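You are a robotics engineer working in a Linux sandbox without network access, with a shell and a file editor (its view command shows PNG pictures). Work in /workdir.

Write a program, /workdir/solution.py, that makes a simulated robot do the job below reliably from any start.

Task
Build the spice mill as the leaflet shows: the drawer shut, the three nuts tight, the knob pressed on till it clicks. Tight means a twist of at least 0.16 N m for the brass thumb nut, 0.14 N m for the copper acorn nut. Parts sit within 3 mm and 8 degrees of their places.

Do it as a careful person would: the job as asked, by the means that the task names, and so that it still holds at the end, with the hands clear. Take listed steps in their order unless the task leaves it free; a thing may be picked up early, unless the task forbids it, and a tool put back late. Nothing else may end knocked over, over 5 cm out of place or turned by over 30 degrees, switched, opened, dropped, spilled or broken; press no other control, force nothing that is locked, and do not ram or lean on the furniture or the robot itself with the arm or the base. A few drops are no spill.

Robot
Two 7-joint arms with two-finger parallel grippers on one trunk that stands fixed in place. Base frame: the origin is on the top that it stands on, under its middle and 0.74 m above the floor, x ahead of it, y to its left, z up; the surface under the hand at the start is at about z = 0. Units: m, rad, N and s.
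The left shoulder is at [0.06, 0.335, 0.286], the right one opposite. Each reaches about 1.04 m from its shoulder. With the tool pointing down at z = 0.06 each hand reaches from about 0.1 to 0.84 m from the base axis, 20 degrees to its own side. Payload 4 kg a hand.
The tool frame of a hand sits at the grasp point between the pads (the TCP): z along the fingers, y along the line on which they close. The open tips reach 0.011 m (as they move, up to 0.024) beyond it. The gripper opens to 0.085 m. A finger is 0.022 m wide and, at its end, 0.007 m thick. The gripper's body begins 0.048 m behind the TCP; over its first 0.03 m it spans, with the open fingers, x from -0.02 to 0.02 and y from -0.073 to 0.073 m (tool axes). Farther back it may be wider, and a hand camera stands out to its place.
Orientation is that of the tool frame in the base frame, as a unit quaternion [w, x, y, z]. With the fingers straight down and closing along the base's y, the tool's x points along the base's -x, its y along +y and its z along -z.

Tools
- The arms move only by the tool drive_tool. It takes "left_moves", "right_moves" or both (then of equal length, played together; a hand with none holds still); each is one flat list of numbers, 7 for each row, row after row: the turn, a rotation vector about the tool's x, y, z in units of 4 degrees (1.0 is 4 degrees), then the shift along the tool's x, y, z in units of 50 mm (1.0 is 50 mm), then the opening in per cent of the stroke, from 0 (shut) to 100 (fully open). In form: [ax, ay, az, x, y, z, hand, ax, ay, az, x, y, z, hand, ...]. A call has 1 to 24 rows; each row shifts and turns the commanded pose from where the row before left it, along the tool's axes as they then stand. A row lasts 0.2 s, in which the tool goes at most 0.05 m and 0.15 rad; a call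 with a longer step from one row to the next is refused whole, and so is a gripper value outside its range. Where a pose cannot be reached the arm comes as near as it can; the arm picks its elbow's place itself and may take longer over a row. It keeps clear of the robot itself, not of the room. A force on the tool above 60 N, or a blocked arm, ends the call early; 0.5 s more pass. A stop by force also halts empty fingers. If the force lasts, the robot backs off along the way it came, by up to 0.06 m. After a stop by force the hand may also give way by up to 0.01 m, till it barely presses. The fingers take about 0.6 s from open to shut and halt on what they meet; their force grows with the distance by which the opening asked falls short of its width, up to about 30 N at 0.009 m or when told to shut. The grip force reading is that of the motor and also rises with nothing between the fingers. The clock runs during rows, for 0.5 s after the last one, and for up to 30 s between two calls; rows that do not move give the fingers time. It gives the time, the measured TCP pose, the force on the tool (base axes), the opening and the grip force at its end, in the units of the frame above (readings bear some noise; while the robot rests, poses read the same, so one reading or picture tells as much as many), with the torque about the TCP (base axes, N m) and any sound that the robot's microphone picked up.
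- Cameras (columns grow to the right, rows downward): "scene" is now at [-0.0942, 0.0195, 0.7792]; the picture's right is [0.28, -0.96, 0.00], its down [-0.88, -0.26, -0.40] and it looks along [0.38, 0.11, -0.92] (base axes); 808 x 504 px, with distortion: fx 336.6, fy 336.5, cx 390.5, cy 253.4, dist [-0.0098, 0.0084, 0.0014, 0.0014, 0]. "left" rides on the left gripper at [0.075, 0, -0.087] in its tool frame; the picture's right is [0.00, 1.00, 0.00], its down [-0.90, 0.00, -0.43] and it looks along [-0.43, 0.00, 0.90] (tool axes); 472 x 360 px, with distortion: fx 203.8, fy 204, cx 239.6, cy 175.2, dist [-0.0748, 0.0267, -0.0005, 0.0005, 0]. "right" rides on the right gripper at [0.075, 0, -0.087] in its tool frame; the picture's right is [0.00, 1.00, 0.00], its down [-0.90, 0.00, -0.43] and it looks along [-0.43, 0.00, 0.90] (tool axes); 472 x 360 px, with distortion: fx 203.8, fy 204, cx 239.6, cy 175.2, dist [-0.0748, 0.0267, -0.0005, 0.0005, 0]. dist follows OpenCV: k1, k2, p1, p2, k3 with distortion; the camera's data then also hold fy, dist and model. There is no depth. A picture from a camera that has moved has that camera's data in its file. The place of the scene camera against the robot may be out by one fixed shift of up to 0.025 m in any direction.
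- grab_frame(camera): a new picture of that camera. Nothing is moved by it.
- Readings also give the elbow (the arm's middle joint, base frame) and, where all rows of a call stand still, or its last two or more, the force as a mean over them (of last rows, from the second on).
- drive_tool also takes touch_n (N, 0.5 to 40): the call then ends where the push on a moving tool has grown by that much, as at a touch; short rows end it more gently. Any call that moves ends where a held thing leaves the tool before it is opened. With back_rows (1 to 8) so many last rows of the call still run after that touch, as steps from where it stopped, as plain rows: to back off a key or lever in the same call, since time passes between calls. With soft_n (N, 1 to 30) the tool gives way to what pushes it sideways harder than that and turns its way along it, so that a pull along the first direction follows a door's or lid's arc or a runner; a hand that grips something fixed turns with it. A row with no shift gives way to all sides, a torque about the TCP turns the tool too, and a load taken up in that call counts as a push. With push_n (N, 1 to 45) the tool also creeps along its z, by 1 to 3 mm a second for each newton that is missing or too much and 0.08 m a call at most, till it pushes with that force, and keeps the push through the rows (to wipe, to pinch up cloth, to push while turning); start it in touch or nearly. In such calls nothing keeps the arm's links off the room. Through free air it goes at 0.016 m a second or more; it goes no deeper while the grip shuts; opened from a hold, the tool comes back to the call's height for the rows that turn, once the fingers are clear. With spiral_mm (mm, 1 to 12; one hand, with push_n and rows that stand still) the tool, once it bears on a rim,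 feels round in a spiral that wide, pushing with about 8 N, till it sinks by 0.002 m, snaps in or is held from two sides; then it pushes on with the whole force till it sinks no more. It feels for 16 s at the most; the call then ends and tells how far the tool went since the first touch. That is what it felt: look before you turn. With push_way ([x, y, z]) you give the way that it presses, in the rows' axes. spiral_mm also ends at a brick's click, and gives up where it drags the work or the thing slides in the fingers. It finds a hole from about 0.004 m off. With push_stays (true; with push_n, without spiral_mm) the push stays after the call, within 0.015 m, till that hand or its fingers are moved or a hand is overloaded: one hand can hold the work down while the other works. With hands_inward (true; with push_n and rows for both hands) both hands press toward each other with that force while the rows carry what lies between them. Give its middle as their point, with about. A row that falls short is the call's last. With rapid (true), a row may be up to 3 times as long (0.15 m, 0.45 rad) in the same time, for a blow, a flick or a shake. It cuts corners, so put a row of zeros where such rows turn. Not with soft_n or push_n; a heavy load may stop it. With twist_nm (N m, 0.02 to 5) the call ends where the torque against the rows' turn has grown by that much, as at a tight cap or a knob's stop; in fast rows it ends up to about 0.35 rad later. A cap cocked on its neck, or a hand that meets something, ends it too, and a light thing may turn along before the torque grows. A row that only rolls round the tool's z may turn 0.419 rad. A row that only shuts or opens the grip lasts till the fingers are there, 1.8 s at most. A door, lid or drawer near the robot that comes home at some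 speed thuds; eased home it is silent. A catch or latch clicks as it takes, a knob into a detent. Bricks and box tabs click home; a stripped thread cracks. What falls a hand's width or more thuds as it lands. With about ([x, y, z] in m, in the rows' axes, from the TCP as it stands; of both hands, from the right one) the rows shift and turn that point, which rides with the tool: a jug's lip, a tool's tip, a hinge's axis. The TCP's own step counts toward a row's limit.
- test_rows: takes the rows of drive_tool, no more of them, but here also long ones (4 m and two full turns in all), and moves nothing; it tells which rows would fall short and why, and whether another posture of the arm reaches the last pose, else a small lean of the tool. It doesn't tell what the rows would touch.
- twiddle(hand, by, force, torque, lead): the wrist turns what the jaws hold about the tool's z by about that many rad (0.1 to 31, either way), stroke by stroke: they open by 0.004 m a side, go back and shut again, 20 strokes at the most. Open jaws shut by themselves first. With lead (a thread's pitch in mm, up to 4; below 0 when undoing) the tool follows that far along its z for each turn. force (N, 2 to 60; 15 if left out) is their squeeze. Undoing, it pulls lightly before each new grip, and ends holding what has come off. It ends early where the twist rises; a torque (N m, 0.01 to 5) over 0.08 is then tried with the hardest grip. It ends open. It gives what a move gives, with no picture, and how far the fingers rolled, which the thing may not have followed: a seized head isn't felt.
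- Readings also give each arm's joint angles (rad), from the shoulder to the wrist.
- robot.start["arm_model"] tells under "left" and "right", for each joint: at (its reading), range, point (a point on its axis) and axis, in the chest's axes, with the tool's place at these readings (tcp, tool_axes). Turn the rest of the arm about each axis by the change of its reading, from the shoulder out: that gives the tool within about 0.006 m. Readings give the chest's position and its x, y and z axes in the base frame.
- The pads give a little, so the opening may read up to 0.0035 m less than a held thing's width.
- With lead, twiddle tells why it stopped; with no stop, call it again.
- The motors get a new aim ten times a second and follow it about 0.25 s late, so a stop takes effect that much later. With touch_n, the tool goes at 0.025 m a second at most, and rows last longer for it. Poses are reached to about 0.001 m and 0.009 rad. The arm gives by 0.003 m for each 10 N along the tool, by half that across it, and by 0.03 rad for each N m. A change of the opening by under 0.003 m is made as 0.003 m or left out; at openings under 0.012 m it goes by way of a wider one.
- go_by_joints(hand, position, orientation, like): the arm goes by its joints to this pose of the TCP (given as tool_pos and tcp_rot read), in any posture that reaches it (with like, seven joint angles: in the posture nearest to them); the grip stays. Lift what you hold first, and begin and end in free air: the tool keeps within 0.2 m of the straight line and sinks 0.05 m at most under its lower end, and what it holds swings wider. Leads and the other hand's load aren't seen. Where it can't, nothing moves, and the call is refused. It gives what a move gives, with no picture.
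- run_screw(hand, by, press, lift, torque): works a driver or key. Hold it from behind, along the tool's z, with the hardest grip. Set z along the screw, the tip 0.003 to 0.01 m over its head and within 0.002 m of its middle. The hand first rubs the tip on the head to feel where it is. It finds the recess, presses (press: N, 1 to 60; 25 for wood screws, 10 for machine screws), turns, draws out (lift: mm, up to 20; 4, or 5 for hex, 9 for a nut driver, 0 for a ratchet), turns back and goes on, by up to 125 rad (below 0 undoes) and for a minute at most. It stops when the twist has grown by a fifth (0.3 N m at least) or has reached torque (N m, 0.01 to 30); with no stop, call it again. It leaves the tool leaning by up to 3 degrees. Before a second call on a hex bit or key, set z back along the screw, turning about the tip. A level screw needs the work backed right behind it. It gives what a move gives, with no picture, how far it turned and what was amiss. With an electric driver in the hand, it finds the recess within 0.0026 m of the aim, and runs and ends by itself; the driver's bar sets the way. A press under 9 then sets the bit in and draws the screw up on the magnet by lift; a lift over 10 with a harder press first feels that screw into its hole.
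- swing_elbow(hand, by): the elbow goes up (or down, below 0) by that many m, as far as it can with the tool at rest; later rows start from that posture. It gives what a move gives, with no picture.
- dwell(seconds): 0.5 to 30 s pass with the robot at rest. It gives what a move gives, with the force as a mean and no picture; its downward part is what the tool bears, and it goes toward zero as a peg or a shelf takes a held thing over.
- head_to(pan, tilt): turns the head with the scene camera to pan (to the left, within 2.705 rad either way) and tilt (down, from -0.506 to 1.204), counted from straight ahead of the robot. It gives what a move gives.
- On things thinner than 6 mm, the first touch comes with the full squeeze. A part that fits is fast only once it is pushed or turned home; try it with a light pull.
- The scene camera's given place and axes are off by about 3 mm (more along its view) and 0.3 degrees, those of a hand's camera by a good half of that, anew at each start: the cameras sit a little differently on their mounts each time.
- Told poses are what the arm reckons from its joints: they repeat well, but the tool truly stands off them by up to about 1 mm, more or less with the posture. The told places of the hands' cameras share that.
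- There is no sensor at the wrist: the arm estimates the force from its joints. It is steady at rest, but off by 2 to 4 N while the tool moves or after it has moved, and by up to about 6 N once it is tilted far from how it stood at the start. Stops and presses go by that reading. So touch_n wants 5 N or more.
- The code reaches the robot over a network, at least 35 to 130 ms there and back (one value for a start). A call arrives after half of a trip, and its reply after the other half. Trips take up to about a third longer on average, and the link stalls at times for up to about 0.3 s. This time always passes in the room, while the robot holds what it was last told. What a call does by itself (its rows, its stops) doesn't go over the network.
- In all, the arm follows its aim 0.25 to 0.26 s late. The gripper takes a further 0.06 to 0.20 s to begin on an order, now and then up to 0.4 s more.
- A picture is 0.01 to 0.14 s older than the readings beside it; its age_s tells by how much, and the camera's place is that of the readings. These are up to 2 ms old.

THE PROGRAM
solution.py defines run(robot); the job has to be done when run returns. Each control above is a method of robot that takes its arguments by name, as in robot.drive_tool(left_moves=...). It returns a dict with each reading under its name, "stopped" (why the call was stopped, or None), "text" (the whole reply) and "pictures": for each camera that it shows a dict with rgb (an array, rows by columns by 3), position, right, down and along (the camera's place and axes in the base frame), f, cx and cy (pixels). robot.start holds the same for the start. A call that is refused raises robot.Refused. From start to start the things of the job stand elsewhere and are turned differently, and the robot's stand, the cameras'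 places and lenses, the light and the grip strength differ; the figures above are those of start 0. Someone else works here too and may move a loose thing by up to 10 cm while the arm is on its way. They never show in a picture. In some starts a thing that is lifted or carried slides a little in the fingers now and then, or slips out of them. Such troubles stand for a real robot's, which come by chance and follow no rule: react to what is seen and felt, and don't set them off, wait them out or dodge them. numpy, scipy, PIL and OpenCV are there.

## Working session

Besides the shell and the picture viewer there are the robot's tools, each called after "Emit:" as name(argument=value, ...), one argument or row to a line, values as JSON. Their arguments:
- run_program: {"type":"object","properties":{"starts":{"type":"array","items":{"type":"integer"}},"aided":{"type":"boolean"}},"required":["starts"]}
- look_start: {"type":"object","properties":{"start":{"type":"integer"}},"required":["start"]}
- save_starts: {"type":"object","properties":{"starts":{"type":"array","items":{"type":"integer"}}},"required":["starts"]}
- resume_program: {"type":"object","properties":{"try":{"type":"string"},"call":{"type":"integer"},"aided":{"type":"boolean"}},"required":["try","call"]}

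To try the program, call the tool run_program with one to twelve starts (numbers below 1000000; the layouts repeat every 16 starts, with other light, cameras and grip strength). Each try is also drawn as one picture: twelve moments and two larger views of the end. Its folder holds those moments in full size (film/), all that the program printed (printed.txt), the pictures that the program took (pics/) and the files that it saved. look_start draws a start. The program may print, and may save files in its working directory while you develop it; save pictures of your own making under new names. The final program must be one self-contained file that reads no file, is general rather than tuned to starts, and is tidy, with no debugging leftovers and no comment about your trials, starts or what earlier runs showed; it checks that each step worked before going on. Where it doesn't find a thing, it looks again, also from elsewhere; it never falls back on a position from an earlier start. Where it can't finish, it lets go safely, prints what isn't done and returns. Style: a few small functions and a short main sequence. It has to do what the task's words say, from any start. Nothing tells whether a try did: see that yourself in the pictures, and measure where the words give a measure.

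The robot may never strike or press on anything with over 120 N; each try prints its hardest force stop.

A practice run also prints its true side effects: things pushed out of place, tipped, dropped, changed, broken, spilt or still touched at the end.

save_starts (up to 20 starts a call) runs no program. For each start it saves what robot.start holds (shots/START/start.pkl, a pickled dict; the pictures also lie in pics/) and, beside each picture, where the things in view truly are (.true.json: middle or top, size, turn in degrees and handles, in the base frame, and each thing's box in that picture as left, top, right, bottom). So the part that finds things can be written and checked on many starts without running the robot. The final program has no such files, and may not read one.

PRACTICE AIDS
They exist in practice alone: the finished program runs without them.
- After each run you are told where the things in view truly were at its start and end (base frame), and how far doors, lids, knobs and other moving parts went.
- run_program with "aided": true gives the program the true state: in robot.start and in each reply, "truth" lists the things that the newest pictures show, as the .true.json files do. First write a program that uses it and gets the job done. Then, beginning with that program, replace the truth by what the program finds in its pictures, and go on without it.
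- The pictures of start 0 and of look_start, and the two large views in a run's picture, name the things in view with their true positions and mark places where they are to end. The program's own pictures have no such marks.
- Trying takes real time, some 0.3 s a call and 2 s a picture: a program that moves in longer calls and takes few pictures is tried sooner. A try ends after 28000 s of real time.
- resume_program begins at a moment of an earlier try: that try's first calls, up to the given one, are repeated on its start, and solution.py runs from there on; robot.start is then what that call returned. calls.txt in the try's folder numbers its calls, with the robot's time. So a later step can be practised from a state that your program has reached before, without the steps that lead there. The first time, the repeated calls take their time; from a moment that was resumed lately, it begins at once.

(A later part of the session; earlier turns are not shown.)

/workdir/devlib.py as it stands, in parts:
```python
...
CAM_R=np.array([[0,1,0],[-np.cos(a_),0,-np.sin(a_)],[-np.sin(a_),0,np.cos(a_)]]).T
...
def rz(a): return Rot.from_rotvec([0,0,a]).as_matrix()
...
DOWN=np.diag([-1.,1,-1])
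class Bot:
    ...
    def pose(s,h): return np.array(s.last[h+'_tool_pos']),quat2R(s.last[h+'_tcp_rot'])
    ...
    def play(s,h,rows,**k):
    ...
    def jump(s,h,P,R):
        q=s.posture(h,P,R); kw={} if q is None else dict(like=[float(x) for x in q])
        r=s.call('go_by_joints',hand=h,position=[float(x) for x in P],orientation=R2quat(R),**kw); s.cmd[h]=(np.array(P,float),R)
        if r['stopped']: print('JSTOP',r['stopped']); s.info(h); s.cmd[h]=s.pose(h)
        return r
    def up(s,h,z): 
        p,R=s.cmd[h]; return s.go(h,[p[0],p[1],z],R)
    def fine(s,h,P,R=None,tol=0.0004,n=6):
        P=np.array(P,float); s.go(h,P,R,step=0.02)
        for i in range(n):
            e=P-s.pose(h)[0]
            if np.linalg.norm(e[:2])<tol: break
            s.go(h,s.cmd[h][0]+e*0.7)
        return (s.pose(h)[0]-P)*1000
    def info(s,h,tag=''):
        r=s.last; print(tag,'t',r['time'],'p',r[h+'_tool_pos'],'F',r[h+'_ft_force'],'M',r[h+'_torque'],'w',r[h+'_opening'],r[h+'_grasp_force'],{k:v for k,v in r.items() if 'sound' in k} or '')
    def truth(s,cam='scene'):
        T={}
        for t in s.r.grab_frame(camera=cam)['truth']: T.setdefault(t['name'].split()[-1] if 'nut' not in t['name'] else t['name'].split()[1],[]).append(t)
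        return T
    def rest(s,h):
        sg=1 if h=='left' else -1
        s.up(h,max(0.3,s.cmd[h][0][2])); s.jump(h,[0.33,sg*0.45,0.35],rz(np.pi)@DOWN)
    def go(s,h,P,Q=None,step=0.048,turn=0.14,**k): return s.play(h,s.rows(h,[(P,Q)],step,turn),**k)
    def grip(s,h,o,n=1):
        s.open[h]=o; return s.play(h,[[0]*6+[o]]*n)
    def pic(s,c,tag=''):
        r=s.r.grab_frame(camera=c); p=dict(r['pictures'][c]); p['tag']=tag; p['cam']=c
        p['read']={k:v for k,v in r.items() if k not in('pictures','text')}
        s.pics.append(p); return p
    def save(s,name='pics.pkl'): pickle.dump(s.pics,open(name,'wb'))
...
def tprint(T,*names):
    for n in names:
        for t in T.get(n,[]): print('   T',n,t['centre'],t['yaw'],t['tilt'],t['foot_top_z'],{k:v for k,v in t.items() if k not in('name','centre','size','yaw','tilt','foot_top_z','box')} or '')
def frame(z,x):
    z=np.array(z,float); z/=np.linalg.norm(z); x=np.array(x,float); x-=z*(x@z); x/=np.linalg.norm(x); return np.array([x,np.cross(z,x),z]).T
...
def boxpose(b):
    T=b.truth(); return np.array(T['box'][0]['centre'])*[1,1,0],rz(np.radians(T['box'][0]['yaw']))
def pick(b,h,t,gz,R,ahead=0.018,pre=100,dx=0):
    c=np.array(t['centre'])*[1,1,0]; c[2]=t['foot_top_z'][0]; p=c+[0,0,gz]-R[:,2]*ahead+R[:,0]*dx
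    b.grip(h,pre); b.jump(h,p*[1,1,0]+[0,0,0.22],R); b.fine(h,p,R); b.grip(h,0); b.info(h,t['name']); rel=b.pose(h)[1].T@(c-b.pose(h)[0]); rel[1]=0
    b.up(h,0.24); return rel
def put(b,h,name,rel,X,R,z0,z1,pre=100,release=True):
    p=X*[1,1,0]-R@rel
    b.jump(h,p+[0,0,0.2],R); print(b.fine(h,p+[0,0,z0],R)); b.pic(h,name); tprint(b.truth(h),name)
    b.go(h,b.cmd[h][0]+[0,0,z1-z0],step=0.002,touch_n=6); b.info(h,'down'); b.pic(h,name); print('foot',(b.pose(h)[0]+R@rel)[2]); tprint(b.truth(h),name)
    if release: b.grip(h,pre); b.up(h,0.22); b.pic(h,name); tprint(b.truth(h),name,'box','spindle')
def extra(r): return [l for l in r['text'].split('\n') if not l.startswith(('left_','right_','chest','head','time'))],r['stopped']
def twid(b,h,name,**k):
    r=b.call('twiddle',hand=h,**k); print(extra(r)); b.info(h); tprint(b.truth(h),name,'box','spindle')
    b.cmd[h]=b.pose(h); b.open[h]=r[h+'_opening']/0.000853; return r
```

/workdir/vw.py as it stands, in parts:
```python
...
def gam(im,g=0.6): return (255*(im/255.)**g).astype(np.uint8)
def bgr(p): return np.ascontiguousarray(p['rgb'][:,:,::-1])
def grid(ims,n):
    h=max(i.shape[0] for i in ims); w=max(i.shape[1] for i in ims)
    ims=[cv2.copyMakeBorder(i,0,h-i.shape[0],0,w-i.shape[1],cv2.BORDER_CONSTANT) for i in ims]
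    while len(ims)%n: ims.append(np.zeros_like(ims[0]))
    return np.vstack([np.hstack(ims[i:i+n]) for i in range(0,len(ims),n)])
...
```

View /workdir/v/a.png

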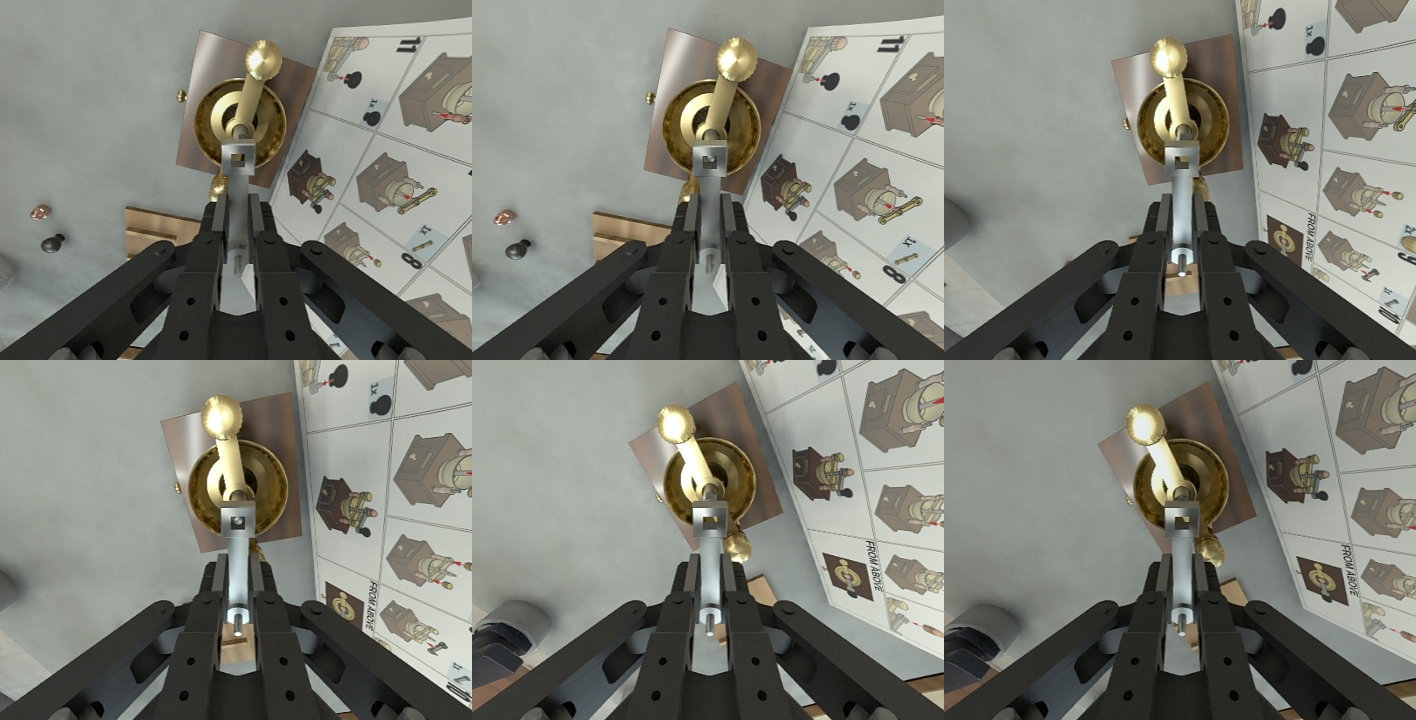

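```bash
cd /workdir && cat > e8.py <<'EOF'
def run(robot):
    b=Bot(robot); h='right'; T=b.truth(); B,Rb=boxpose(b)
    t=T['crank'][0]; R=rz(np.radians(t['yaw']))@DOWN
    rel=pick(b,h,t,0.004,R,0.0215,50,dx=0.036)+[0.036,0,0]; print(rel); b.pic(h,'held'); tprint(b.truth(h),'crank')
    T=b.truth(); sy=T['spindle'][0]['yaw']; S=np.array(T['spindle'][0]['centre'])*[1,1,0]
    R=rz(np.radians(sy+40))@DOWN; p=S-R@rel
    b.jump(h,p+[0,0,0.2],R)
    print(b.fine(h,p+[0,0,0.163],R)); b.pic(h,'crank'); tprint(b.truth(h),'crank','spindle')
    b.go(h,b.cmd[h][0]-[0,0,0.023],step=0.002,touch_n=6); b.info(h,'down'); print('foot',(b.pose(h)[0]+R@rel)[2]); tprint(b.truth(h),'crank','spindle'); b.pic(h,'crank')
    for i in range(5):
        r=b.play(h,[[0,0,0.75,0,0,0,0]]*5,push_n=4); b.info(h,'turned'); tprint(b.truth(h),'crank','spindle'); print(extra(r))
    b.pic(h,'crank')
    T=b.truth(h); d=(T['box'][0]['yaw']-T['crank'][0]['yaw']+180)%360-180
    b.go(h,b.cmd[h][0],rz(np.radians(d))@b.cmd[h][1],turn=0.06); b.info(h,'aligned'); tprint(b.truth(h),'crank','spindle','box')
    b.grip(h,40); b.up(h,0.22); b.pic(h); tprint(b.truth(h),'crank','spindle','box'); b.rest(h)
    h='left'; T=b.truth(); t=T['acorn'][0]; R=rz(np.radians(120))@DOWN
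    rel=pick(b,h,t,0.006,R,0.0215,60); b.pic(h,'held')
    T=b.truth(); S=np.array(T['spindle'][0]['centre'])*[1,1,0]; R=rz(np.radians(150))@DOWN
    put(b,h,'acorn',rel,S,R,0.165,0.145,release=False)
    print('CALLS DONE')
    for i in range(2): twid(b,h,'acorn',by=31,lead=1.0,torque=0.19); tprint(b.truth(h),'crank'); b.pic(h)
    b.save()
EOF
cat devlib.py e8.py > solution.py
```

```text
(no output)
```

Emit:
resume_program(
  try="013_start13",
  call=304,
  aided=true,
)

```text
start 13: the program ran to its end; ended at 906 s after 77 calls; force stops 0; side effects: none; picture: runs/016_start13/film.png
truly, at the start (base frame, m): wooden mill box middle [0.447, 0.107, 0.064], turned -90.0 degrees; small wooden drawer middle [0.289, 0.063, 0.02], turned -124.0 degrees; steel burr spindle middle [0.299, -0.251, 0.013], turned 138.0 degrees; iron burr ring middle [0.326, 0.212, 0.011], turned 83.0 degrees; brass hopper middle [0.446, 0.251, 0.019], turned 24.0 degrees; brass bridge bar middle [0.343, -0.166, 0.022], turned -86.0 degrees; copper pillar middle [0.321, -0.026, 0.02], turned -156.0 degrees; copper pillar middle [0.167, 0.102, 0.02], turned 84.0 degrees; steel crank middle [0.563, -0.242, 0.012], turned 13.0 degrees; brass thumb nut middle [0.499, -0.185, 0.008], turned -96.0 degrees; brass thumb nut middle [0.127, 0.036, 0.008], turned -5.0 degrees; copper acorn nut middle [0.181, -0.148, 0.012], turned -49.0 degrees; black crank knob middle [0.2, -0.207, 0.016], turned 120.0 degrees; leaflet middle [0.632, 0.013, 0.133], turned -87.0 degrees; wooden parts board middle [0.392, -0.176, 0.011], turned -87.0 degrees
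truly, at the end (base frame, m): wooden mill box middle [0.451, 0.1, 0.064], turned -89.0 degrees; small wooden drawer middle [0.433, 0.1, 0.028], turned -89.0 degrees; steel burr spindle middle [0.451, 0.1, 0.102], turned -53.0 degrees; iron burr ring middle [0.451, 0.1, 0.071], turned 3.0 degrees; brass hopper middle [0.451, 0.1, 0.094], turned 2.0 degrees; brass bridge bar middle [0.451, 0.1, 0.117], turned -89.0 degrees; copper pillar middle [0.452, 0.049, 0.092], turned -156.0 degrees; copper pillar middle [0.45, 0.15, 0.092], turned -92.0 degrees; steel crank middle [0.516, 0.061, 0.009], turned -86.0 degrees; brass thumb nut middle [0.452, 0.05, 0.128], turned 26.0 degrees; brass thumb nut middle [0.451, 0.15, 0.128], turned 58.0 degrees; copper acorn nut middle [0.451, 0.1, 0.17], turned -54.0 degrees; black crank knob middle [0.2, -0.207, 0.016], turned 120.0 degrees; leaflet middle [0.633, 0.013, 0.133], turned -87.0 degrees; wooden parts board middle [0.394, -0.177, 0.011], turned -86.0 degrees
 t 736.6 p [0.4515, 0.1002, 0.1855] F [-1.9, -0.9, 3.5] M [0.14, -0.13, -0.02] w 0.018 26.9 
   T crank [0.439, 0.063, 0.171] -108.0 0 [0.159, 0.183] 
   T spindle [0.452, 0.1, 0.102] -103.0 0 [0.046, 0.159] 
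(["right joints allow a turn about the tool's z of: [4.014, -3.142]"], None)
turned t 738.3 p [0.4516, 0.1002, 0.1855] F [-2.0, 0.1, 3.2] M [0.13, -0.13, -0.08] w 0.018 27.1 
   T crank [0.43, 0.067, 0.171] -123.0 0 [0.159, 0.183] 
   T spindle [0.452, 0.1, 0.102] -103.0 0 [0.046, 0.159] 
(["right joints allow a turn about the tool's z of: [3.84, -3.316]"], None)
turned t 739.9 p [0.4509, 0.1001, 0.1855] F [-1.7, 0.7, 1.9] M [0.13, -0.21, 0.04] w 0.018 26.3 
   T crank [0.422, 0.073, 0.17] -138.0 0 [0.158, 0.183] 
   T spindle [0.452, 0.1, 0.102] -103.0 0 [0.046, 0.159] 
(["right joints allow a turn about the tool's z of: [3.491, -3.665]"], None)
aligned t 743.6 p [0.452, 0.0996, 0.1854] F [-1.1, -0.2, 3.8] M [0.2, -0.22, -0.13] w 0.018 26.5 
   T crank [0.452, 0.06, 0.171] -89.0 0 [0.158, 0.183] 
   T spindle [0.451, 0.1, 0.102] -103.0 0 [0.046, 0.159] 
   T box [0.451, 0.1, 0.064] -89.0 0 [0.0, 0.127] 
   T crank [0.516, 0.061, 0.009] -86.0 90 [0.0, 0.018] 
   T spindle [0.451, 0.1, 0.102] -103.0 0 [0.046, 0.159] 
   T box [0.451, 0.1, 0.064] -89.0 0 [0.0, 0.127] 
copper acorn nut t 765.7 p [0.1816, -0.1479, 0.0272] F [1.0, -0.7, -0.3] M [0.03, 0.25, -0.15] w 0.0205 26.6 
[ 0.1539 -0.1156 -0.0009]
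   T acorn [0.451, 0.101, 0.176] -20.0 0 [0.164, 0.188] 
STOP stopped in row 7 (left hand): the force on the tool changed by as much as was asked; the commanded pose now li
down t 773.4 p [0.452, 0.0998, 0.1849] F [0.4, -1.2, 0.5] M [0.18, 0.01, 0.04] w 0.0205 27.0 
foot 0.1576991133286786
   T acorn [0.451, 0.1, 0.17] -20.0 0 [0.158, 0.182] 
CALLS DONE
(['fingers rolled: 16.232', 'strokes: 6'], None)
 t 835.0 p [0.4518, 0.098, 0.1854] F [1.1, -2.4, 0.1] M [0.2, 0.09, -0.2] w 0.0317 0.0 
   T acorn [0.451, 0.099, 0.17] 128.0 0 [0.158, 0.182] 
   T box [0.451, 0.1, 0.064] -89.0 0 [0.0, 0.127] 
   T spindle [0.451, 0.099, 0.102] 81.0 0 [0.046, 0.159] 
   T crank [0.516, 0.061, 0.009] -86.0 90 [0.0, 0.018] 
(['fingers rolled: 15.708', 'strokes: 6'], None)
 t 905.9 p [0.4504, 0.0998, 0.1853] F [0.6, -1.3, 0.5] M [0.02, 0.06, -0.05] w 0.0317 0.1 
   T acorn [0.451, 0.1, 0.17] -54.0 0 [0.158, 0.182] 
   T box [0.451, 0.1, 0.064] -89.0 0 [0.0, 0.127] 
   T spindle [0.451, 0.1, 0.102] -53.0 0 [0.046, 0.159] 
   T crank [0.516, 0.061, 0.009] -86.0 90 [0.0, 0.018]
```

```bash
cd /workdir && head -22 runs/016_start13/printed.txt; python -c "
from vw import *
P=pickle.load(open('runs/016_start13/pics.pkl','rb'))
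cv2.imwrite('v/a.png',grid([up(gam(bgr(p),0.75)[120:330,140:340],2.4) for p in P[:6]],3))
"
```

```text
steel crank t 711.1 p [0.5282, -0.2494, 0.0268] F [-1.9, 0.6, 0.1] M [0.08, -0.18, -0.02] w 0.018 26.8 
[0.0005 0.     0.0269]
   T crank [0.563, -0.242, 0.226] 13.0 0 [0.214, 0.238] 
[ 0.2807 -0.2695 -0.4708]
   T crank [0.468, 0.064, 0.175] -63.0 0 [0.163, 0.187] 
   T spindle [0.451, 0.1, 0.102] -103.0 0 [0.046, 0.159] 
STOP stopped in row 5 (right hand): the force on the tool changed by as much as was asked; the commanded pose now l
down t 731.8 p [0.4518, 0.0998, 0.1854] F [-2.1, -1.1, 0.9] M [0.2, -0.43, 0.25] w 0.018 26.5 
foot 0.1585291874609092
   T crank [0.468, 0.065, 0.171] -63.0 0 [0.159, 0.183] 
   T spindle [0.451, 0.1, 0.102] -103.0 0 [0.046, 0.159] 
turned t 733.4 p [0.4516, 0.0997, 0.1854] F [-1.0, -1.1, 2.8] M [0.22, -0.06, 0.1] w 0.018 26.9 
   T crank [0.459, 0.061, 0.171] -78.0 0 [0.159, 0.183] 
   T spindle [0.452, 0.1, 0.102] -103.0 0 [0.046, 0.159] 
(["right joints allow a turn about the tool's z of: [4.538, -2.618]"], None)
turned t 735.0 p [0.4511, 0.1001, 0.1855] F [0.2, 0.6, 3.4] M [0.04, 0.01, -0.14] w 0.018 26.7 
   T crank [0.448, 0.061, 0.171] -93.0 0 [0.159, 0.183] 
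   T spindle [0.451, 0.1, 0.102] -103.0 0 [0.046, 0.159] 
(["right joints allow a turn about the tool's z of: [4.363, -2.793]"], None)
turned t 736.6 p [0.4515, 0.1002, 0.1855] F [-1.9, -0.9, 3.5] M [0.14, -0.13, -0.02] w 0.018 26.9 
   T crank [0.439, 0.063, 0.171] -108.0 0 [0.159, 0.183] 
   T spindle [0.452, 0.1, 0.102] -103.0 0 [0.046, 0.159] 
```

View /workdir/v/a.png

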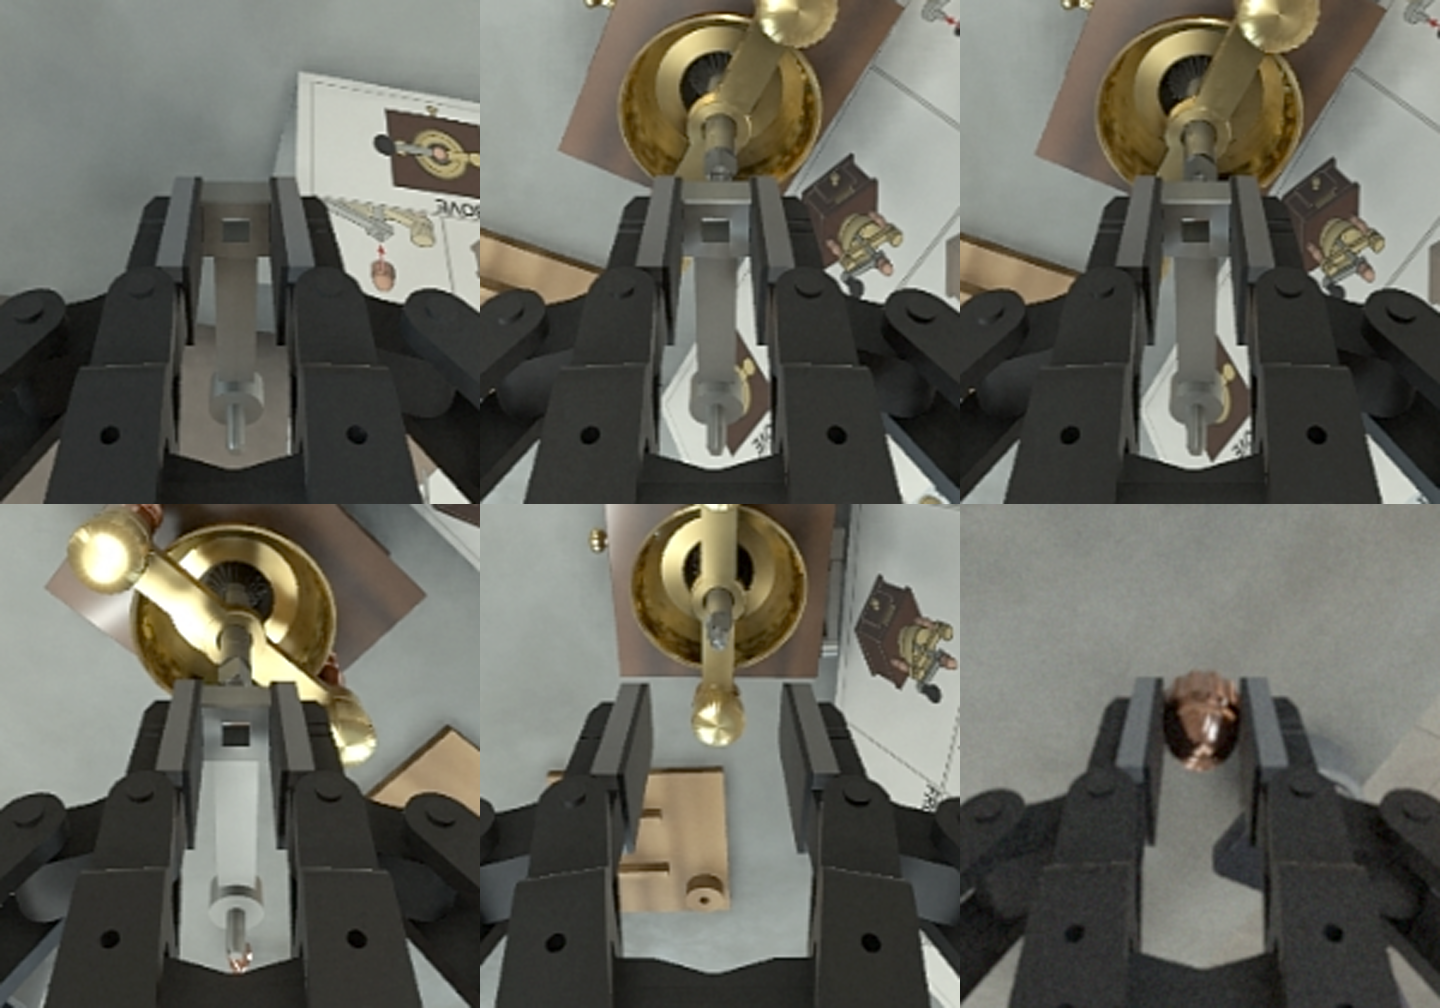

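```bash
cd /workdir && python -c "
from vw import *
P=pickle.load(open('runs/016_start13/pics.pkl','rb'))
for p in P[:4]:
    r=p['read']; print(r['time'],r['right_tool_pos'],r['right_tcp_rot'],[(t['centre'],t['yaw'],t['size']) for t in r['truth'] if 'steel crank' in t['name']], p['position'])
"; sed -n 300,330p runs/016_start13/calls.txt | cut -c1-250
```

```text
300 692.0 s grab_frame
301 693.4 s drive_tool
302 693.4 s grab_frame
303 694.4 s drive_tool
304 695.5 s drive_tool
305 695.5 s grab_frame
306 695.6 s grab_frame
307 696.5 s drive_tool
308 703.0 s go_by_joints
309 705.5 s drive_tool
310 706.2 s drive_tool
311 707.0 s drive_tool
312 707.7 s drive_tool
313 708.5 s drive_tool
314 709.2 s drive_tool
315 710.0 s drive_tool
316 711.1 s drive_tool
317 712.6 s drive_tool
318 712.7 s grab_frame
319 712.7 s grab_frame
320 712.8 s grab_frame
321 725.5 s go_by_joints
322 726.4 s drive_tool
323 727.2 s drive_tool
324 727.9 s drive_tool
325 728.6 s drive_tool
326 729.4 s drive_tool
327 730.1 s drive_tool
328 730.2 s grab_frame
329 730.2 s grab_frame
330 731.8 s drive_toolTraceback (most recent call last):
  File "<string>", line 5, in <module>
    r=p['read']; print(r['time'],r['right_tool_pos'],r['right_tcp_rot'],[(t['centre'],t['yaw'],t['size']) for t in r['truth'] if 'steel crank' in t['name']], p['position'])
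                       ~^^^^^^^^
KeyError: 'time'
```

```bash
cd /workdir && python -c "
from vw import *
P=pickle.load(open('runs/016_start13/pics.pkl','rb'))
print(P[0]['read'].keys(), P[0].keys())
for p in P[:4]:
    r=p['read']; C=np.array([p['right'],p['down'],p['along']]).T
    import devlib as d
    R=C@d.CAM_R.T; print(np.array(p['position'])-R@d.CAM_P,[(t['centre'],t['yaw'],t['size']) for t in r['truth'] if 'steel crank' in t['name']], p['position'])
"
```

```text
dict_keys(['stopped', 'taken', 'truth']) dict_keys(['position', 'right', 'down', 'along', 'f', 'cx', 'cy', 'fy', 'dist', 'model', 'age_s', 'rgb', 'tag', 'cam', 'read'])
[ 0.5262 -0.2496  0.2401] [([0.563, -0.242, 0.226], 13.0, [0.09, 0.018, 0.024])] [ 0.4533 -0.2666  0.3272]
[0.4513 0.1    0.1886] [([0.468, 0.064, 0.175], -63.0, [0.09, 0.018, 0.024])] [0.4175 0.1669 0.2756]
[0.4516 0.1005 0.1844] [([0.468, 0.065, 0.171], -63.0, [0.09, 0.018, 0.024])] [0.4178 0.1674 0.2714]
[0.4516 0.1005 0.1845] [([0.422, 0.073, 0.17], -138.0, [0.09, 0.018, 0.024])] [0.5069 0.1504 0.2719]
```

```bash
cd /workdir
cat > e9.py <<'EOF'
def run(robot):
    b=Bot(robot); h='right'
    b.go(h,b.cmd[h][0]-[0,0,0.003])
    r=b.play(h,[[0]*7]*2,push_n=8,spiral_mm=5); b.info(h,'spiral'); print(extra(r)); tprint(b.truth(h),'crank','spindle','box'); b.pic(h)
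    for i in range(7):
        r=b.play(h,[[0,0,0.75,0,0,0,0]]*5,push_n=4); b.info(h,'turned'); tprint(b.truth(h),'crank','spindle'); print(extra(r))
    b.pic(h,'crank')
    T=b.truth(h); d=(T['box'][0]['yaw']-T['crank'][0]['yaw']+180)%360-180
    b.go(h,b.cmd[h][0],rz(np.radians(d))@b.cmd[h][1],turn=0.06); b.info(h,'aligned'); tprint(b.truth(h),'crank','spindle','box')
    b.grip(h,40); b.up(h,0.22); b.pic(h); T=b.truth(h); tprint(T,'crank','spindle','box'); b.rest(h)
    if T['crank'][0]['centre'][2]<0.1: b.save(); return
    h='left'; T=b.truth(); t=T['acorn'][0]; R=rz(np.radians(120))@DOWN
    rel=pick(b,h,t,0.006,R,0.0215,60); b.pic(h,'held')
    T=b.truth(); S=np.array(T['spindle'][0]['centre'])*[1,1,0]; R=rz(np.radians(150))@DOWN
    put(b,h,'acorn',rel,S,R,0.165,0.145,release=False)
    print('CALLS DONE')
    for i in range(3): twid(b,h,'acorn',by=2,lead=1.0,torque=0.19); tprint(b.truth(h),'crank'); b.pic(h)
    b.save()
EOF
cat devlib.py e9.py > solution.py
```

```text
(no output)
```

Emit:
resume_program(
  try="016_start13",
  call=329,
  aided=true,
)

```text
start 13: the program ran to its end; ended at 828 s after 61 calls; force stops 0; side effects: none; picture: runs/017_start13/film.png
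truly, at the start (base frame, m): wooden mill box middle [0.447, 0.107, 0.064], turned -90.0 degrees; small wooden drawer middle [0.289, 0.063, 0.02], turned -124.0 degrees; steel burr spindle middle [0.299, -0.251, 0.013], turned 138.0 degrees; iron burr ring middle [0.326, 0.212, 0.011], turned 83.0 degrees; brass hopper middle [0.446, 0.251, 0.019], turned 24.0 degrees; brass bridge bar middle [0.343, -0.166, 0.022], turned -86.0 degrees; copper pillar middle [0.321, -0.026, 0.02], turned -156.0 degrees; copper pillar middle [0.167, 0.102, 0.02], turned 84.0 degrees; steel crank middle [0.563, -0.242, 0.012], turned 13.0 degrees; brass thumb nut middle [0.499, -0.185, 0.008], turned -96.0 degrees; brass thumb nut middle [0.127, 0.036, 0.008], turned -5.0 degrees; copper acorn nut middle [0.181, -0.148, 0.012], turned -49.0 degrees; black crank knob middle [0.2, -0.207, 0.016], turned 120.0 degrees; leaflet middle [0.632, 0.013, 0.133], turned -87.0 degrees; wooden parts board middle [0.392, -0.176, 0.011], turned -87.0 degrees
truly, at the end (base frame, m): wooden mill box middle [0.451, 0.1, 0.064], turned -89.0 degrees; small wooden drawer middle [0.433, 0.1, 0.028], turned -89.0 degrees; steel burr spindle middle [0.451, 0.1, 0.102], turned -49.0 degrees; iron burr ring middle [0.451, 0.101, 0.071], turned 3.0 degrees; brass hopper middle [0.451, 0.101, 0.094], turned 0.0 degrees; brass bridge bar middle [0.451, 0.1, 0.117], turned -89.0 degrees; copper pillar middle [0.452, 0.05, 0.092], turned -156.0 degrees; copper pillar middle [0.45, 0.15, 0.092], turned -92.0 degrees; steel crank middle [0.476, 0.073, 0.151], turned -49.0 degrees; brass thumb nut middle [0.452, 0.05, 0.128], turned 26.0 degrees; brass thumb nut middle [0.451, 0.15, 0.128], turned 58.0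 degrees; copper acorn nut middle [0.452, 0.1, 0.17], turned -6.0 degrees; black crank knob middle [0.2, -0.207, 0.016], turned 120.0 degrees; leaflet middle [0.632, 0.013, 0.133], turned -87.0 degrees; wooden parts board middle [0.394, -0.177, 0.011], turned -86.0 degrees
0.13] w 0.018 26.4 
   T crank [0.418, 0.084, 0.153] -153.0 3 [0.138, 0.167] 
   T spindle [0.451, 0.1, 0.102] -151.0 1 [0.046, 0.159] 
(["right joints allow a turn about the tool's z of: [3.316, -3.84]"], None)
turned t 747.1 p [0.4526, 0.1026, 0.1694] F [-0.8, -1.1, 5.0] M [-0.03, -0.15, -0.01] w 0.018 27.1 
   T crank [0.414, 0.093, 0.153] -168.0 3 [0.138, 0.167] 
   T spindle [0.451, 0.1, 0.102] -165.0 1 [0.046, 0.159] 
(["right joints allow a turn about the tool's z of: [2.967, -4.189]"], None)
aligned t 752.4 p [0.452, 0.1033, 0.1693] F [-2.4, 0.0, 4.5] M [-0.12, -0.31, -0.2] w 0.018 27.0 
   T crank [0.452, 0.064, 0.153] -90.0 3 [0.139, 0.167] 
   T spindle [0.451, 0.1, 0.102] -92.0 0 [0.046, 0.159] 
   T box [0.451, 0.1, 0.064] -89.0 0 [0.0, 0.127] 
   T crank [0.45, 0.063, 0.151] -92.0 6 [0.135, 0.167] 
   T spindle [0.451, 0.1, 0.102] -92.0 0 [0.046, 0.159] 
   T box [0.451, 0.1, 0.064] -89.0 0 [0.0, 0.127] 
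copper acorn nut t 770.5 p [0.181, -0.1481, 0.0279] F [1.3, -1.8, 0.3] M [0.26, 0.26, -0.06] w 0.0205 26.7 
[-0.2827 -0.1945  0.3007]
   T acorn [0.451, 0.1, 0.177] -20.0 0 [0.165, 0.189] 
STOP stopped in row 8 (left hand): the force on the tool changed by as much as was asked; the commanded pose now li
down t 783.9 p [0.4523, 0.0995, 0.1859] F [-0.1, -1.9, 0.0] M [0.18, -0.23, -0.04] w 0.0209 26.7 
foot 0.15800065179684267
   T acorn [0.452, 0.1, 0.17] -22.0 0 [0.158, 0.182] 
CALLS DONE
(['fingers rolled: 2.007', 'strokes: 2'], None)
 t 791.6 p [0.4512, 0.1003, 0.1858] F [1.3, -1.1, -0.4] M [0.15, 0.17, -0.17] w 0.0317 0.1 
   T acorn [0.45, 0.101, 0.17] -137.0 1 [0.158, 0.182] 
   T box [0.451, 0.1, 0.064] -89.0 0 [0.0, 0.127] 
   T spindle [0.451, 0.101, 0.102] 163.0 1 [0.046, 0.159] 
   T crank [0.415, 0.111, 0.151] 163.0 6 [0.134, 0.167] 
(['fingers rolled: 2.007', 'strokes: 3'], None)
 t 806.7 p [0.4499, 0.0996, 0.1862] F [0.7, 0.1, 0.6] M [-0.1, 0.0, -0.11] w 0.0317 0.1 
   T acorn [0.451, 0.1, 0.17] 108.0 0 [0.158, 0.182] 
   T box [0.451, 0.1, 0.064] -89.0 0 [0.0, 0.127] 
   T spindle [0.451, 0.1, 0.102] 61.0 0 [0.046, 0.159] 
   T crank [0.469, 0.132, 0.151] 61.0 5 [0.135, 0.167] 
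(['fingers rolled: 2.007', 'strokes: 3'], None)
 t 828.1 p [0.4512, 0.0992, 0.1866] F [1.5, -2.0, -0.5] M [0.17, 0.21, -0.17] w 0.0317 0.1 
   T acorn [0.452, 0.1, 0.17] -6.0 0 [0.158, 0.182] 
   T box [0.451, 0.1, 0.064] -89.0 0 [0.0, 0.127] 
   T spindle [0.451, 0.1, 0.102] -49.0 0 [0.046, 0.159] 
   T crank [0.476, 0.073, 0.151] -49.0 5 [0.135, 0.167]
```

```bash
cd /workdir && head -40 runs/017_start13/printed.txt | cut -c1-400
```

```text
STOP stopped in row 2 (right hand): it sank and bears again, or is held from two sides; the commanded pose is now t
spiral t 735.9 p [0.4519, 0.1031, 0.178] F [-1.1, 1.0, -0.3] M [-0.02, -0.17, -0.07] w 0.018 27.1 
(["right joints allow a turn about the tool's z of: [4.887, -2.269]", 'the right tool went since the first touch: [-0.0003, 0.0027, -0.0076]', 'stopped in row 2 (right hand): it sank and bears again, or is held from two sides; the commanded pose is now the measured one'], 'stopped in row 2 (right hand): it sank and bears again, or is held from two sides; the commanded pose is now the measured one'
   T crank [0.469, 0.067, 0.161] -63.0 3 [0.147, 0.175] 
   T spindle [0.452, 0.1, 0.102] -103.0 0 [0.046, 0.159] 
   T box [0.451, 0.1, 0.064] -89.0 0 [0.0, 0.127] 
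turned t 737.6 p [0.4517, 0.1034, 0.1772] F [-0.7, 0.4, 2.6] M [0.05, 0.05, 0.06] w 0.018 27.0 
   T crank [0.459, 0.064, 0.161] -78.0 3 [0.147, 0.175] 
   T spindle [0.452, 0.1, 0.102] -103.0 0 [0.046, 0.159] 
(["right joints allow a turn about the tool's z of: [4.538, -2.618]"], None)
turned t 739.2 p [0.4519, 0.1032, 0.1766] F [-0.3, -0.2, 1.6] M [0.35, 0.02, -0.04] w 0.018 27.4 
   T crank [0.449, 0.064, 0.16] -93.0 3 [0.146, 0.174] 
   T spindle [0.451, 0.1, 0.102] -103.0 0 [0.046, 0.159] 
(["right joints allow a turn about the tool's z of: [4.363, -2.793]"], None)
turned t 740.8 p [0.4517, 0.1033, 0.1709] F [-2.2, 0.4, -0.6] M [0.04, -0.39, -0.08] w 0.018 26.5 
   T crank [0.439, 0.065, 0.154] -108.0 3 [0.14, 0.168] 
   T spindle [0.451, 0.1, 0.102] -105.0 0 [0.046, 0.159] 
(["right joints allow a turn about the tool's z of: [4.014, -3.142]"], None)
turned t 742.4 p [0.452, 0.1032, 0.1695] F [-0.4, -0.4, 3.3] M [0.01, -0.16, -0.06] w 0.018 27.0 
   T crank [0.431, 0.07, 0.153] -123.0 3 [0.138, 0.167] 
   T spindle [0.451, 0.1, 0.102] -121.0 0 [0.046, 0.159] 
(["right joints allow a turn about the tool's z of: [3.84, -3.316]"], None)
turned t 743.9 p [0.4524, 0.1029, 0.1695] F [-0.8, -0.8, 3.6] M [0.05, -0.24, -0.01] w 0.018 26.6 
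   T crank [0.423, 0.076, 0.153] -138.0 3 [0.138, 0.167] 
   T spindle [0.451, 0.1, 0.102] -136.0 0 [0.046, 0.159] 
(["right joints allow a turn about the tool's z of: [3.491, -3.665]"], None)
turned t 745.5 p [0.4523, 0.1027, 0.1695] F [-0.8, -0.7, 2.5] M [-0.02, -0.15, -0.13] w 0.018 26.4 
   T crank [0.418, 0.084, 0.153] -153.0 3 [0.138, 0.167] 
   T spindle [0.451, 0.1, 0.102] -151.0 1 [0.046, 0.159] 
(["right joints allow a turn about the tool's z of: [3.316, -3.84]"], None)
turned t 747.1 p [0.4526, 0.1026, 0.1694] F [-0.8, -1.1, 5.0] M [-0.03, -0.15, -0.01] w 0.018 27.1 
   T crank [0.414, 0.093, 0.153] -168.0 3 [0.138, 0.167] 
   T spindle [0.451, 0.1, 0.102] -165.0 1 [0.046, 0.159] 
(["right joints allow a turn about the tool's z of: [2.967, -4.189]"], None)
aligned t 752.4 p [0.452, 0.1033, 0.1693] F [-2.4, 0.0, 4.5] M [-0.12, -0.31, -0.2] w 0.018 27.0 
   T crank [0.452, 0.064, 0.153] -90.0 3 [0.139, 0.167] 
   T spindle [0.451, 0.1, 0.102] -92.0 0 [0.046, 0.159] 
   T box [0.451, 0.1, 0.064] -89.0 0 [0.0, 0.127] 
   T crank [0.45, 0.063, 0.151] -92.0 6 [0.135, 0.167] 
   T spindle [0.451, 0.1, 0.102] -92.0 0 [0.046, 0.159] 
```

```bash
cd /workdir
grep -n twiddle runs/017_start13/calls.txt; sed -n 372,384p runs/017_start13/calls.txt
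cat > e10.py <<'EOF'
def run(robot):
    b=Bot(robot); h='right'; T=b.truth(); S=np.array(T['spindle'][0]['centre'])*[1,1,0]
    u=np.array([-0.3,-1,0]); u/=np.linalg.norm(u)
    b.grip(h,0)
    for th in (50,70,90):
      for roll in (0,90):
        z=-u*np.sin(np.radians(th))-Z*np.cos(np.radians(th)); R=frame(z,Z)@rz(np.radians(roll))
        tip=S+u*0.2+[0,0,0.145]
        try: b.jump(h,tip-z*0.024,R)
        except robot.Refused as e: print(th,roll,'refused',e); continue
        for o in (0,30):
            b.open[h]=o
            rows=b.rows(h,[(b.cmd[h][0]-u*0.07,None)],step=0.2)+b.rows(h,[(b.cmd[h][0]-u*0.0799,None)],step=0.004)
            r=robot.test_rows(right_moves=[float(x) for row in rows for x in row]); print(th,roll,o,r['text'][:600])
        b.open[h]=0
EOF
cat devlib.py e10.py > solution.py
```

```text
217:217 340.8 s twiddle
219:219 411.7 s twiddle
243:243 504.6 s twiddle
245:245 574.7 s twiddle
260:260 626.6 s twiddle
288:288 678.6 s twiddle
379:379 791.6 s twiddle
383:383 806.7 s twiddle
387:387 828.1 s twiddle
372 781.0 s drive_tool
373 781.7 s drive_tool
374 781.7 s grab_frame
375 781.8 s grab_frame
376 783.9 s drive_tool
377 783.9 s grab_frame
378 784.0 s grab_frame
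379 791.6 s twiddle
380 791.7 s grab_frame
381 791.7 s grab_frame
382 791.8 s grab_frame
383 806.7 s twiddle
384 806.7 s grab_frame
```

Emit:
resume_program(
  try="017_start13",
  call=378,
  aided=true,
)

```text
start 13: the program ran to its end; ended at 853 s after 20 calls; force stops 0; side effects: ml acorn is still touched; picture: runs/018_start13/film.png
truly, at the start (base frame, m): wooden mill box middle [0.447, 0.107, 0.064], turned -90.0 degrees; small wooden drawer middle [0.289, 0.063, 0.02], turned -124.0 degrees; steel burr spindle middle [0.299, -0.251, 0.013], turned 138.0 degrees; iron burr ring middle [0.326, 0.212, 0.011], turned 83.0 degrees; brass hopper middle [0.446, 0.251, 0.019], turned 24.0 degrees; brass bridge bar middle [0.343, -0.166, 0.022], turned -86.0 degrees; copper pillar middle [0.321, -0.026, 0.02], turned -156.0 degrees; copper pillar middle [0.167, 0.102, 0.02], turned 84.0 degrees; steel crank middle [0.563, -0.242, 0.012], turned 13.0 degrees; brass thumb nut middle [0.499, -0.185, 0.008], turned -96.0 degrees; brass thumb nut middle [0.127, 0.036, 0.008], turned -5.0 degrees; copper acorn nut middle [0.181, -0.148, 0.012], turned -49.0 degrees; black crank knob middle [0.2, -0.207, 0.016], turned 120.0 degrees; leaflet middle [0.632, 0.013, 0.133], turned -87.0 degrees; wooden parts board middle [0.392, -0.176, 0.011], turned -87.0 degrees
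truly, at the end (base frame, m): wooden mill box middle [0.451, 0.1, 0.064], turned -89.0 degrees; small wooden drawer middle [0.433, 0.1, 0.028], turned -89.0 degrees; steel burr spindle middle [0.451, 0.1, 0.102], turned -91.0 degrees; iron burr ring middle [0.451, 0.101, 0.071], turned 3.0 degrees; brass hopper middle [0.451, 0.101, 0.094], turned 0.0 degrees; brass bridge bar middle [0.451, 0.1, 0.117], turned -89.0 degrees; copper pillar middle [0.452, 0.05, 0.092], turned -156.0 degrees; copper pillar middle [0.45, 0.15, 0.092], turned -92.0 degrees; steel crank middle [0.45, 0.064, 0.151], turned -91.0 degrees; brass thumb nut middle [0.452, 0.05, 0.128], turned 26.0 degrees; brass thumb nut middle [0.451, 0.15, 0.128], turned 58.0 degrees; copper acorn nut middle [0.451, 0.1, 0.17], turned -22.0 degrees; black crank knob middle [0.2, -0.207, 0.016], turned 120.0 degrees; wooden parts board middle [0.394, -0.177, 0.011], turned -86.0 degrees; leaflet middle [0.632, 0.013, 0.133], turned -87.0 degrees
50 0 0 every row is in reach
50 0 30 every row is in reach
50 90 0 every row is in reach
50 90 30 every row is in reach
70 0 0 every row is in reach
70 0 30 every row is in reach
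70 90 0 every row is in reach
70 90 30 every row is in reach
90 0 0 every row is in reach
90 0 30 every row is in reach
90 90 0 every row is in reach
90 90 30 every row is in reach
```

```bash
cd /workdir && cat > e10.py <<'EOF'
def run(robot):
    b=Bot(robot); h='right'; T=b.truth(); S=np.array(T['spindle'][0]['centre'])*[1,1,0]
    u=rz(np.radians(-135))[:,0]
    b.grip(h,0)
    for th,zz in ((35,.145),(50,.145),(70,.145),(90,.145),(90,.135),(90,0.16)):
      for roll in (0,90):
        z=-u*np.sin(np.radians(th))-Z*np.cos(np.radians(th)); R=frame(z,Z)@rz(np.radians(roll))
        tip=S+u*0.2+[0,0,zz]
        try: b.jump(h,tip-z*0.024,R)
        except robot.Refused as e: print(th,roll,'refused',e); continue
        r=b.go(h,b.cmd[h][0]-u*0.145,step=0.007)
        t=b.pose(h)[0]+z*0.024; print(th,zz,roll,'dist',np.linalg.norm((t-S)[:2]).round(4),t[2].round(4),extra(r)[0][1:],r['left_tool_pos'])
        b.go(h,tip-z*0.024,R)
EOF
cat devlib.py e10.py > solution.py
```

```text
(no output)
```

Emit:
resume_program(
  try="017_start13",
  call=378,
  aided=true,
)

```text
start 13: the program ran to its end; ended at 809 s after 18 calls; force stops 0; side effects: ml acorn is still touched; picture: runs/019_start13/film.png
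truly, at the start (base frame, m): wooden mill box middle [0.447, 0.107, 0.064], turned -90.0 degrees; small wooden drawer middle [0.289, 0.063, 0.02], turned -124.0 degrees; steel burr spindle middle [0.299, -0.251, 0.013], turned 138.0 degrees; iron burr ring middle [0.326, 0.212, 0.011], turned 83.0 degrees; brass hopper middle [0.446, 0.251, 0.019], turned 24.0 degrees; brass bridge bar middle [0.343, -0.166, 0.022], turned -86.0 degrees; copper pillar middle [0.321, -0.026, 0.02], turned -156.0 degrees; copper pillar middle [0.167, 0.102, 0.02], turned 84.0 degrees; steel crank middle [0.563, -0.242, 0.012], turned 13.0 degrees; brass thumb nut middle [0.499, -0.185, 0.008], turned -96.0 degrees; brass thumb nut middle [0.127, 0.036, 0.008], turned -5.0 degrees; copper acorn nut middle [0.181, -0.148, 0.012], turned -49.0 degrees; black crank knob middle [0.2, -0.207, 0.016], turned 120.0 degrees; leaflet middle [0.632, 0.013, 0.133], turned -87.0 degrees; wooden parts board middle [0.392, -0.176, 0.011], turned -87.0 degrees
truly, at the end (base frame, m): wooden mill box middle [0.452, 0.102, 0.064], turned -89.0 degrees; small wooden drawer middle [0.435, 0.102, 0.028], turned -90.0 degrees; steel burr spindle middle [0.452, 0.102, 0.102], turned -91.0 degrees; iron burr ring middle [0.453, 0.102, 0.071], turned 3.0 degrees; brass hopper middle [0.452, 0.103, 0.094], turned -1.0 degrees; brass bridge bar middle [0.452, 0.102, 0.117], turned -90.0 degrees; copper pillar middle [0.453, 0.051, 0.092], turned -156.0 degrees; copper pillar middle [0.452, 0.152, 0.092], turned -92.0 degrees; steel crank middle [0.45, 0.065, 0.151], turned -91.0 degrees; brass thumb nut middle [0.453, 0.052, 0.128], turned 26.0 degrees; brass thumb nut middle [0.452, 0.152, 0.128],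 turned 58.0 degrees; copper acorn nut middle [0.451, 0.101, 0.17], turned -22.0 degrees; black crank knob middle [0.2, -0.207, 0.016], turned 120.0 degrees; leaflet middle [0.632, 0.013, 0.133], turned -87.0 degrees; wooden parts board middle [0.394, -0.177, 0.011], turned -86.0 degrees
35 0.145 0 dist 0.0534 0.1446 [] [0.4514, 0.0995, 0.1859]
35 0.145 90 dist 0.056 0.1443 [] [0.454, 0.1029, 0.1861]
50 0 refused it found no way there; nothing moved
50 90 refused it found no way there; nothing moved
70 0 refused it found no way there; nothing moved
70 90 refused it found no way there; nothing moved
90 0 refused it found no way there; nothing moved
90 90 refused it found no way there; nothing moved
90 0 refused it found no way there; nothing moved
90 90 refused it found no way there; nothing moved
90 0 refused it found no way there; nothing moved
90 90 refused it found no way there; nothing moved
```

```bash
cd /workdir && tail -22 runs/019_start13/calls.txt | cut -c1-200; ls runs/019_start13/film
```

```text
365 772.9 s grab_frame
366 776.3 s go_by_joints
367 777.3 s drive_tool
368 778.0 s drive_tool
369 778.7 s drive_tool
370 779.5 s drive_tool
371 780.2 s drive_tool
372 781.0 s drive_tool
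373 781.7 s drive_tool
374 781.7 s grab_frame
375 781.8 s grab_frame
376 783.9 s drive_tool
377 783.9 s grab_frame
378 784.0 s grab_frame
379 784.0 s grab_frame
380 785.2 s drive_tool
381 790.8 s go_by_joints
382 795.6 s drive_tool
383 797.0 s drive_tool
384 802.3 s go_by_joints
385 807.0 s drive_tool
386 808.4 s drive_tool
00_784s.png
01_784s.png
02_784s.png
03_784s.png
04_784s.png
05_784s.png
06_784s.png
07_784s.png
08_784s.png
09_809s.png
10_809s.png
11_809s.png
```

View /workdir/runs/019_start13/film.png

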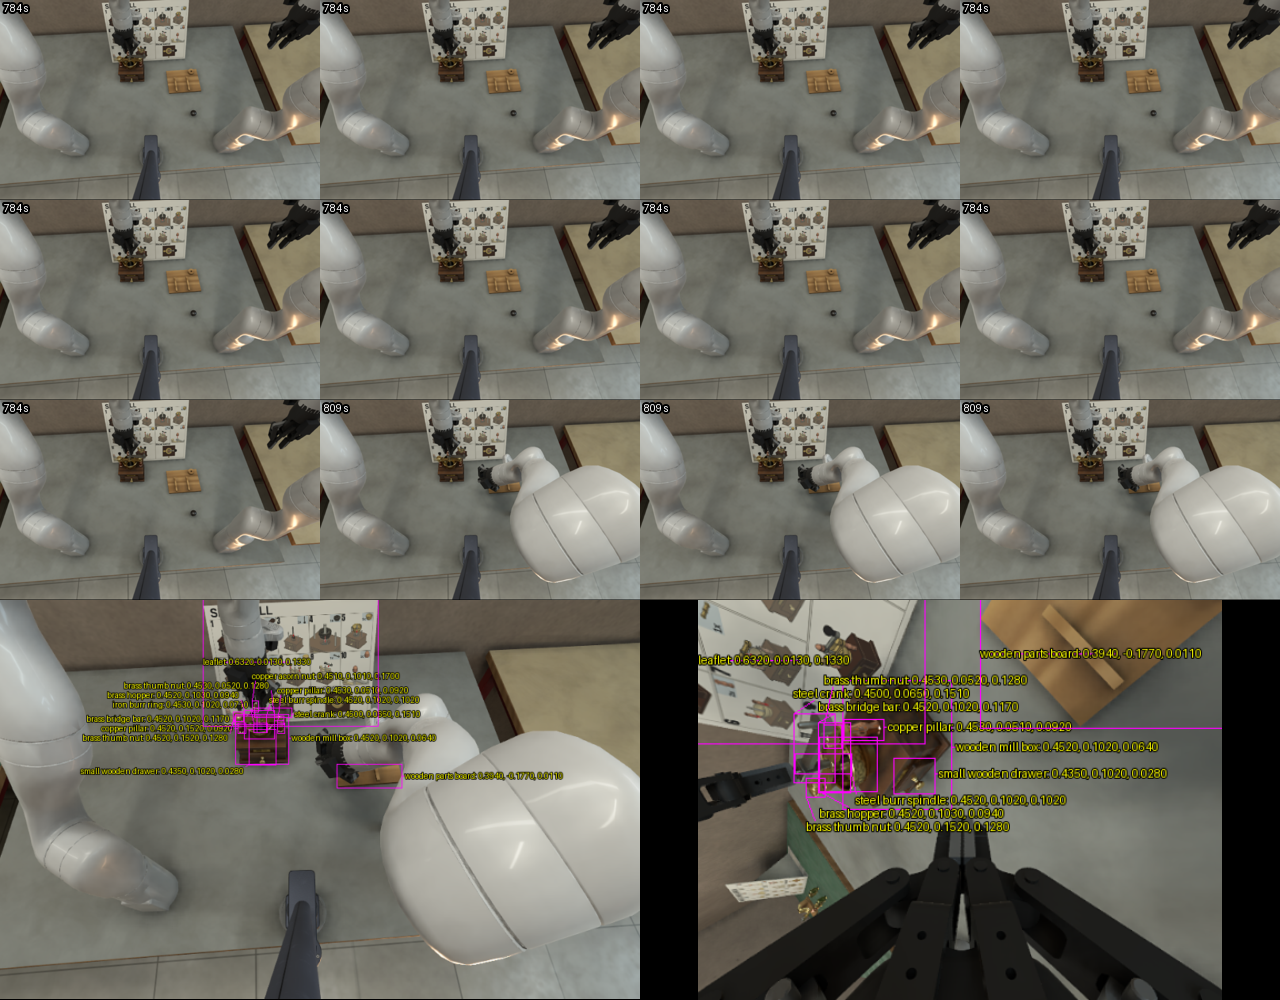

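```bash
cd /workdir && cat > e10.py <<'EOF'
def run(robot):
    b=Bot(robot); h='right'; T=b.truth(); S=np.array(T['spindle'][0]['centre'])*[1,1,0]
    u=rz(np.radians(T['crank'][0]['yaw']))[:,0]
    b.grip(h,32); th=70
    z=-u*np.sin(np.radians(th))-Z*np.cos(np.radians(th)); R=frame(z,Z)
    tip=S+u*0.066+[0,0,0.142]
    b.jump(h,tip-z*0.12,R); b.pic(h); b.go(h,tip-z*0.024,R,step=0.01); b.info(h,'fork'); print(tip-z*0.024); b.pic(h)
    for i in range(5):
        r=twid(b,'left','acorn',by=31,lead=1.0,torque=0.2); tprint(b.truth(h),'crank'); b.info(h,'fork'); b.pic(h)
        if r['stopped']: break
    b.go(h,tip-z*0.12,R); b.pic(h); b.up('left',0.25); b.pic(h); b.pic('left'); tprint(b.truth(h),'crank','acorn','spindle','box')
    b.save()
EOF
cat devlib.py e10.py > solution.py
```

```text
(no output)
```

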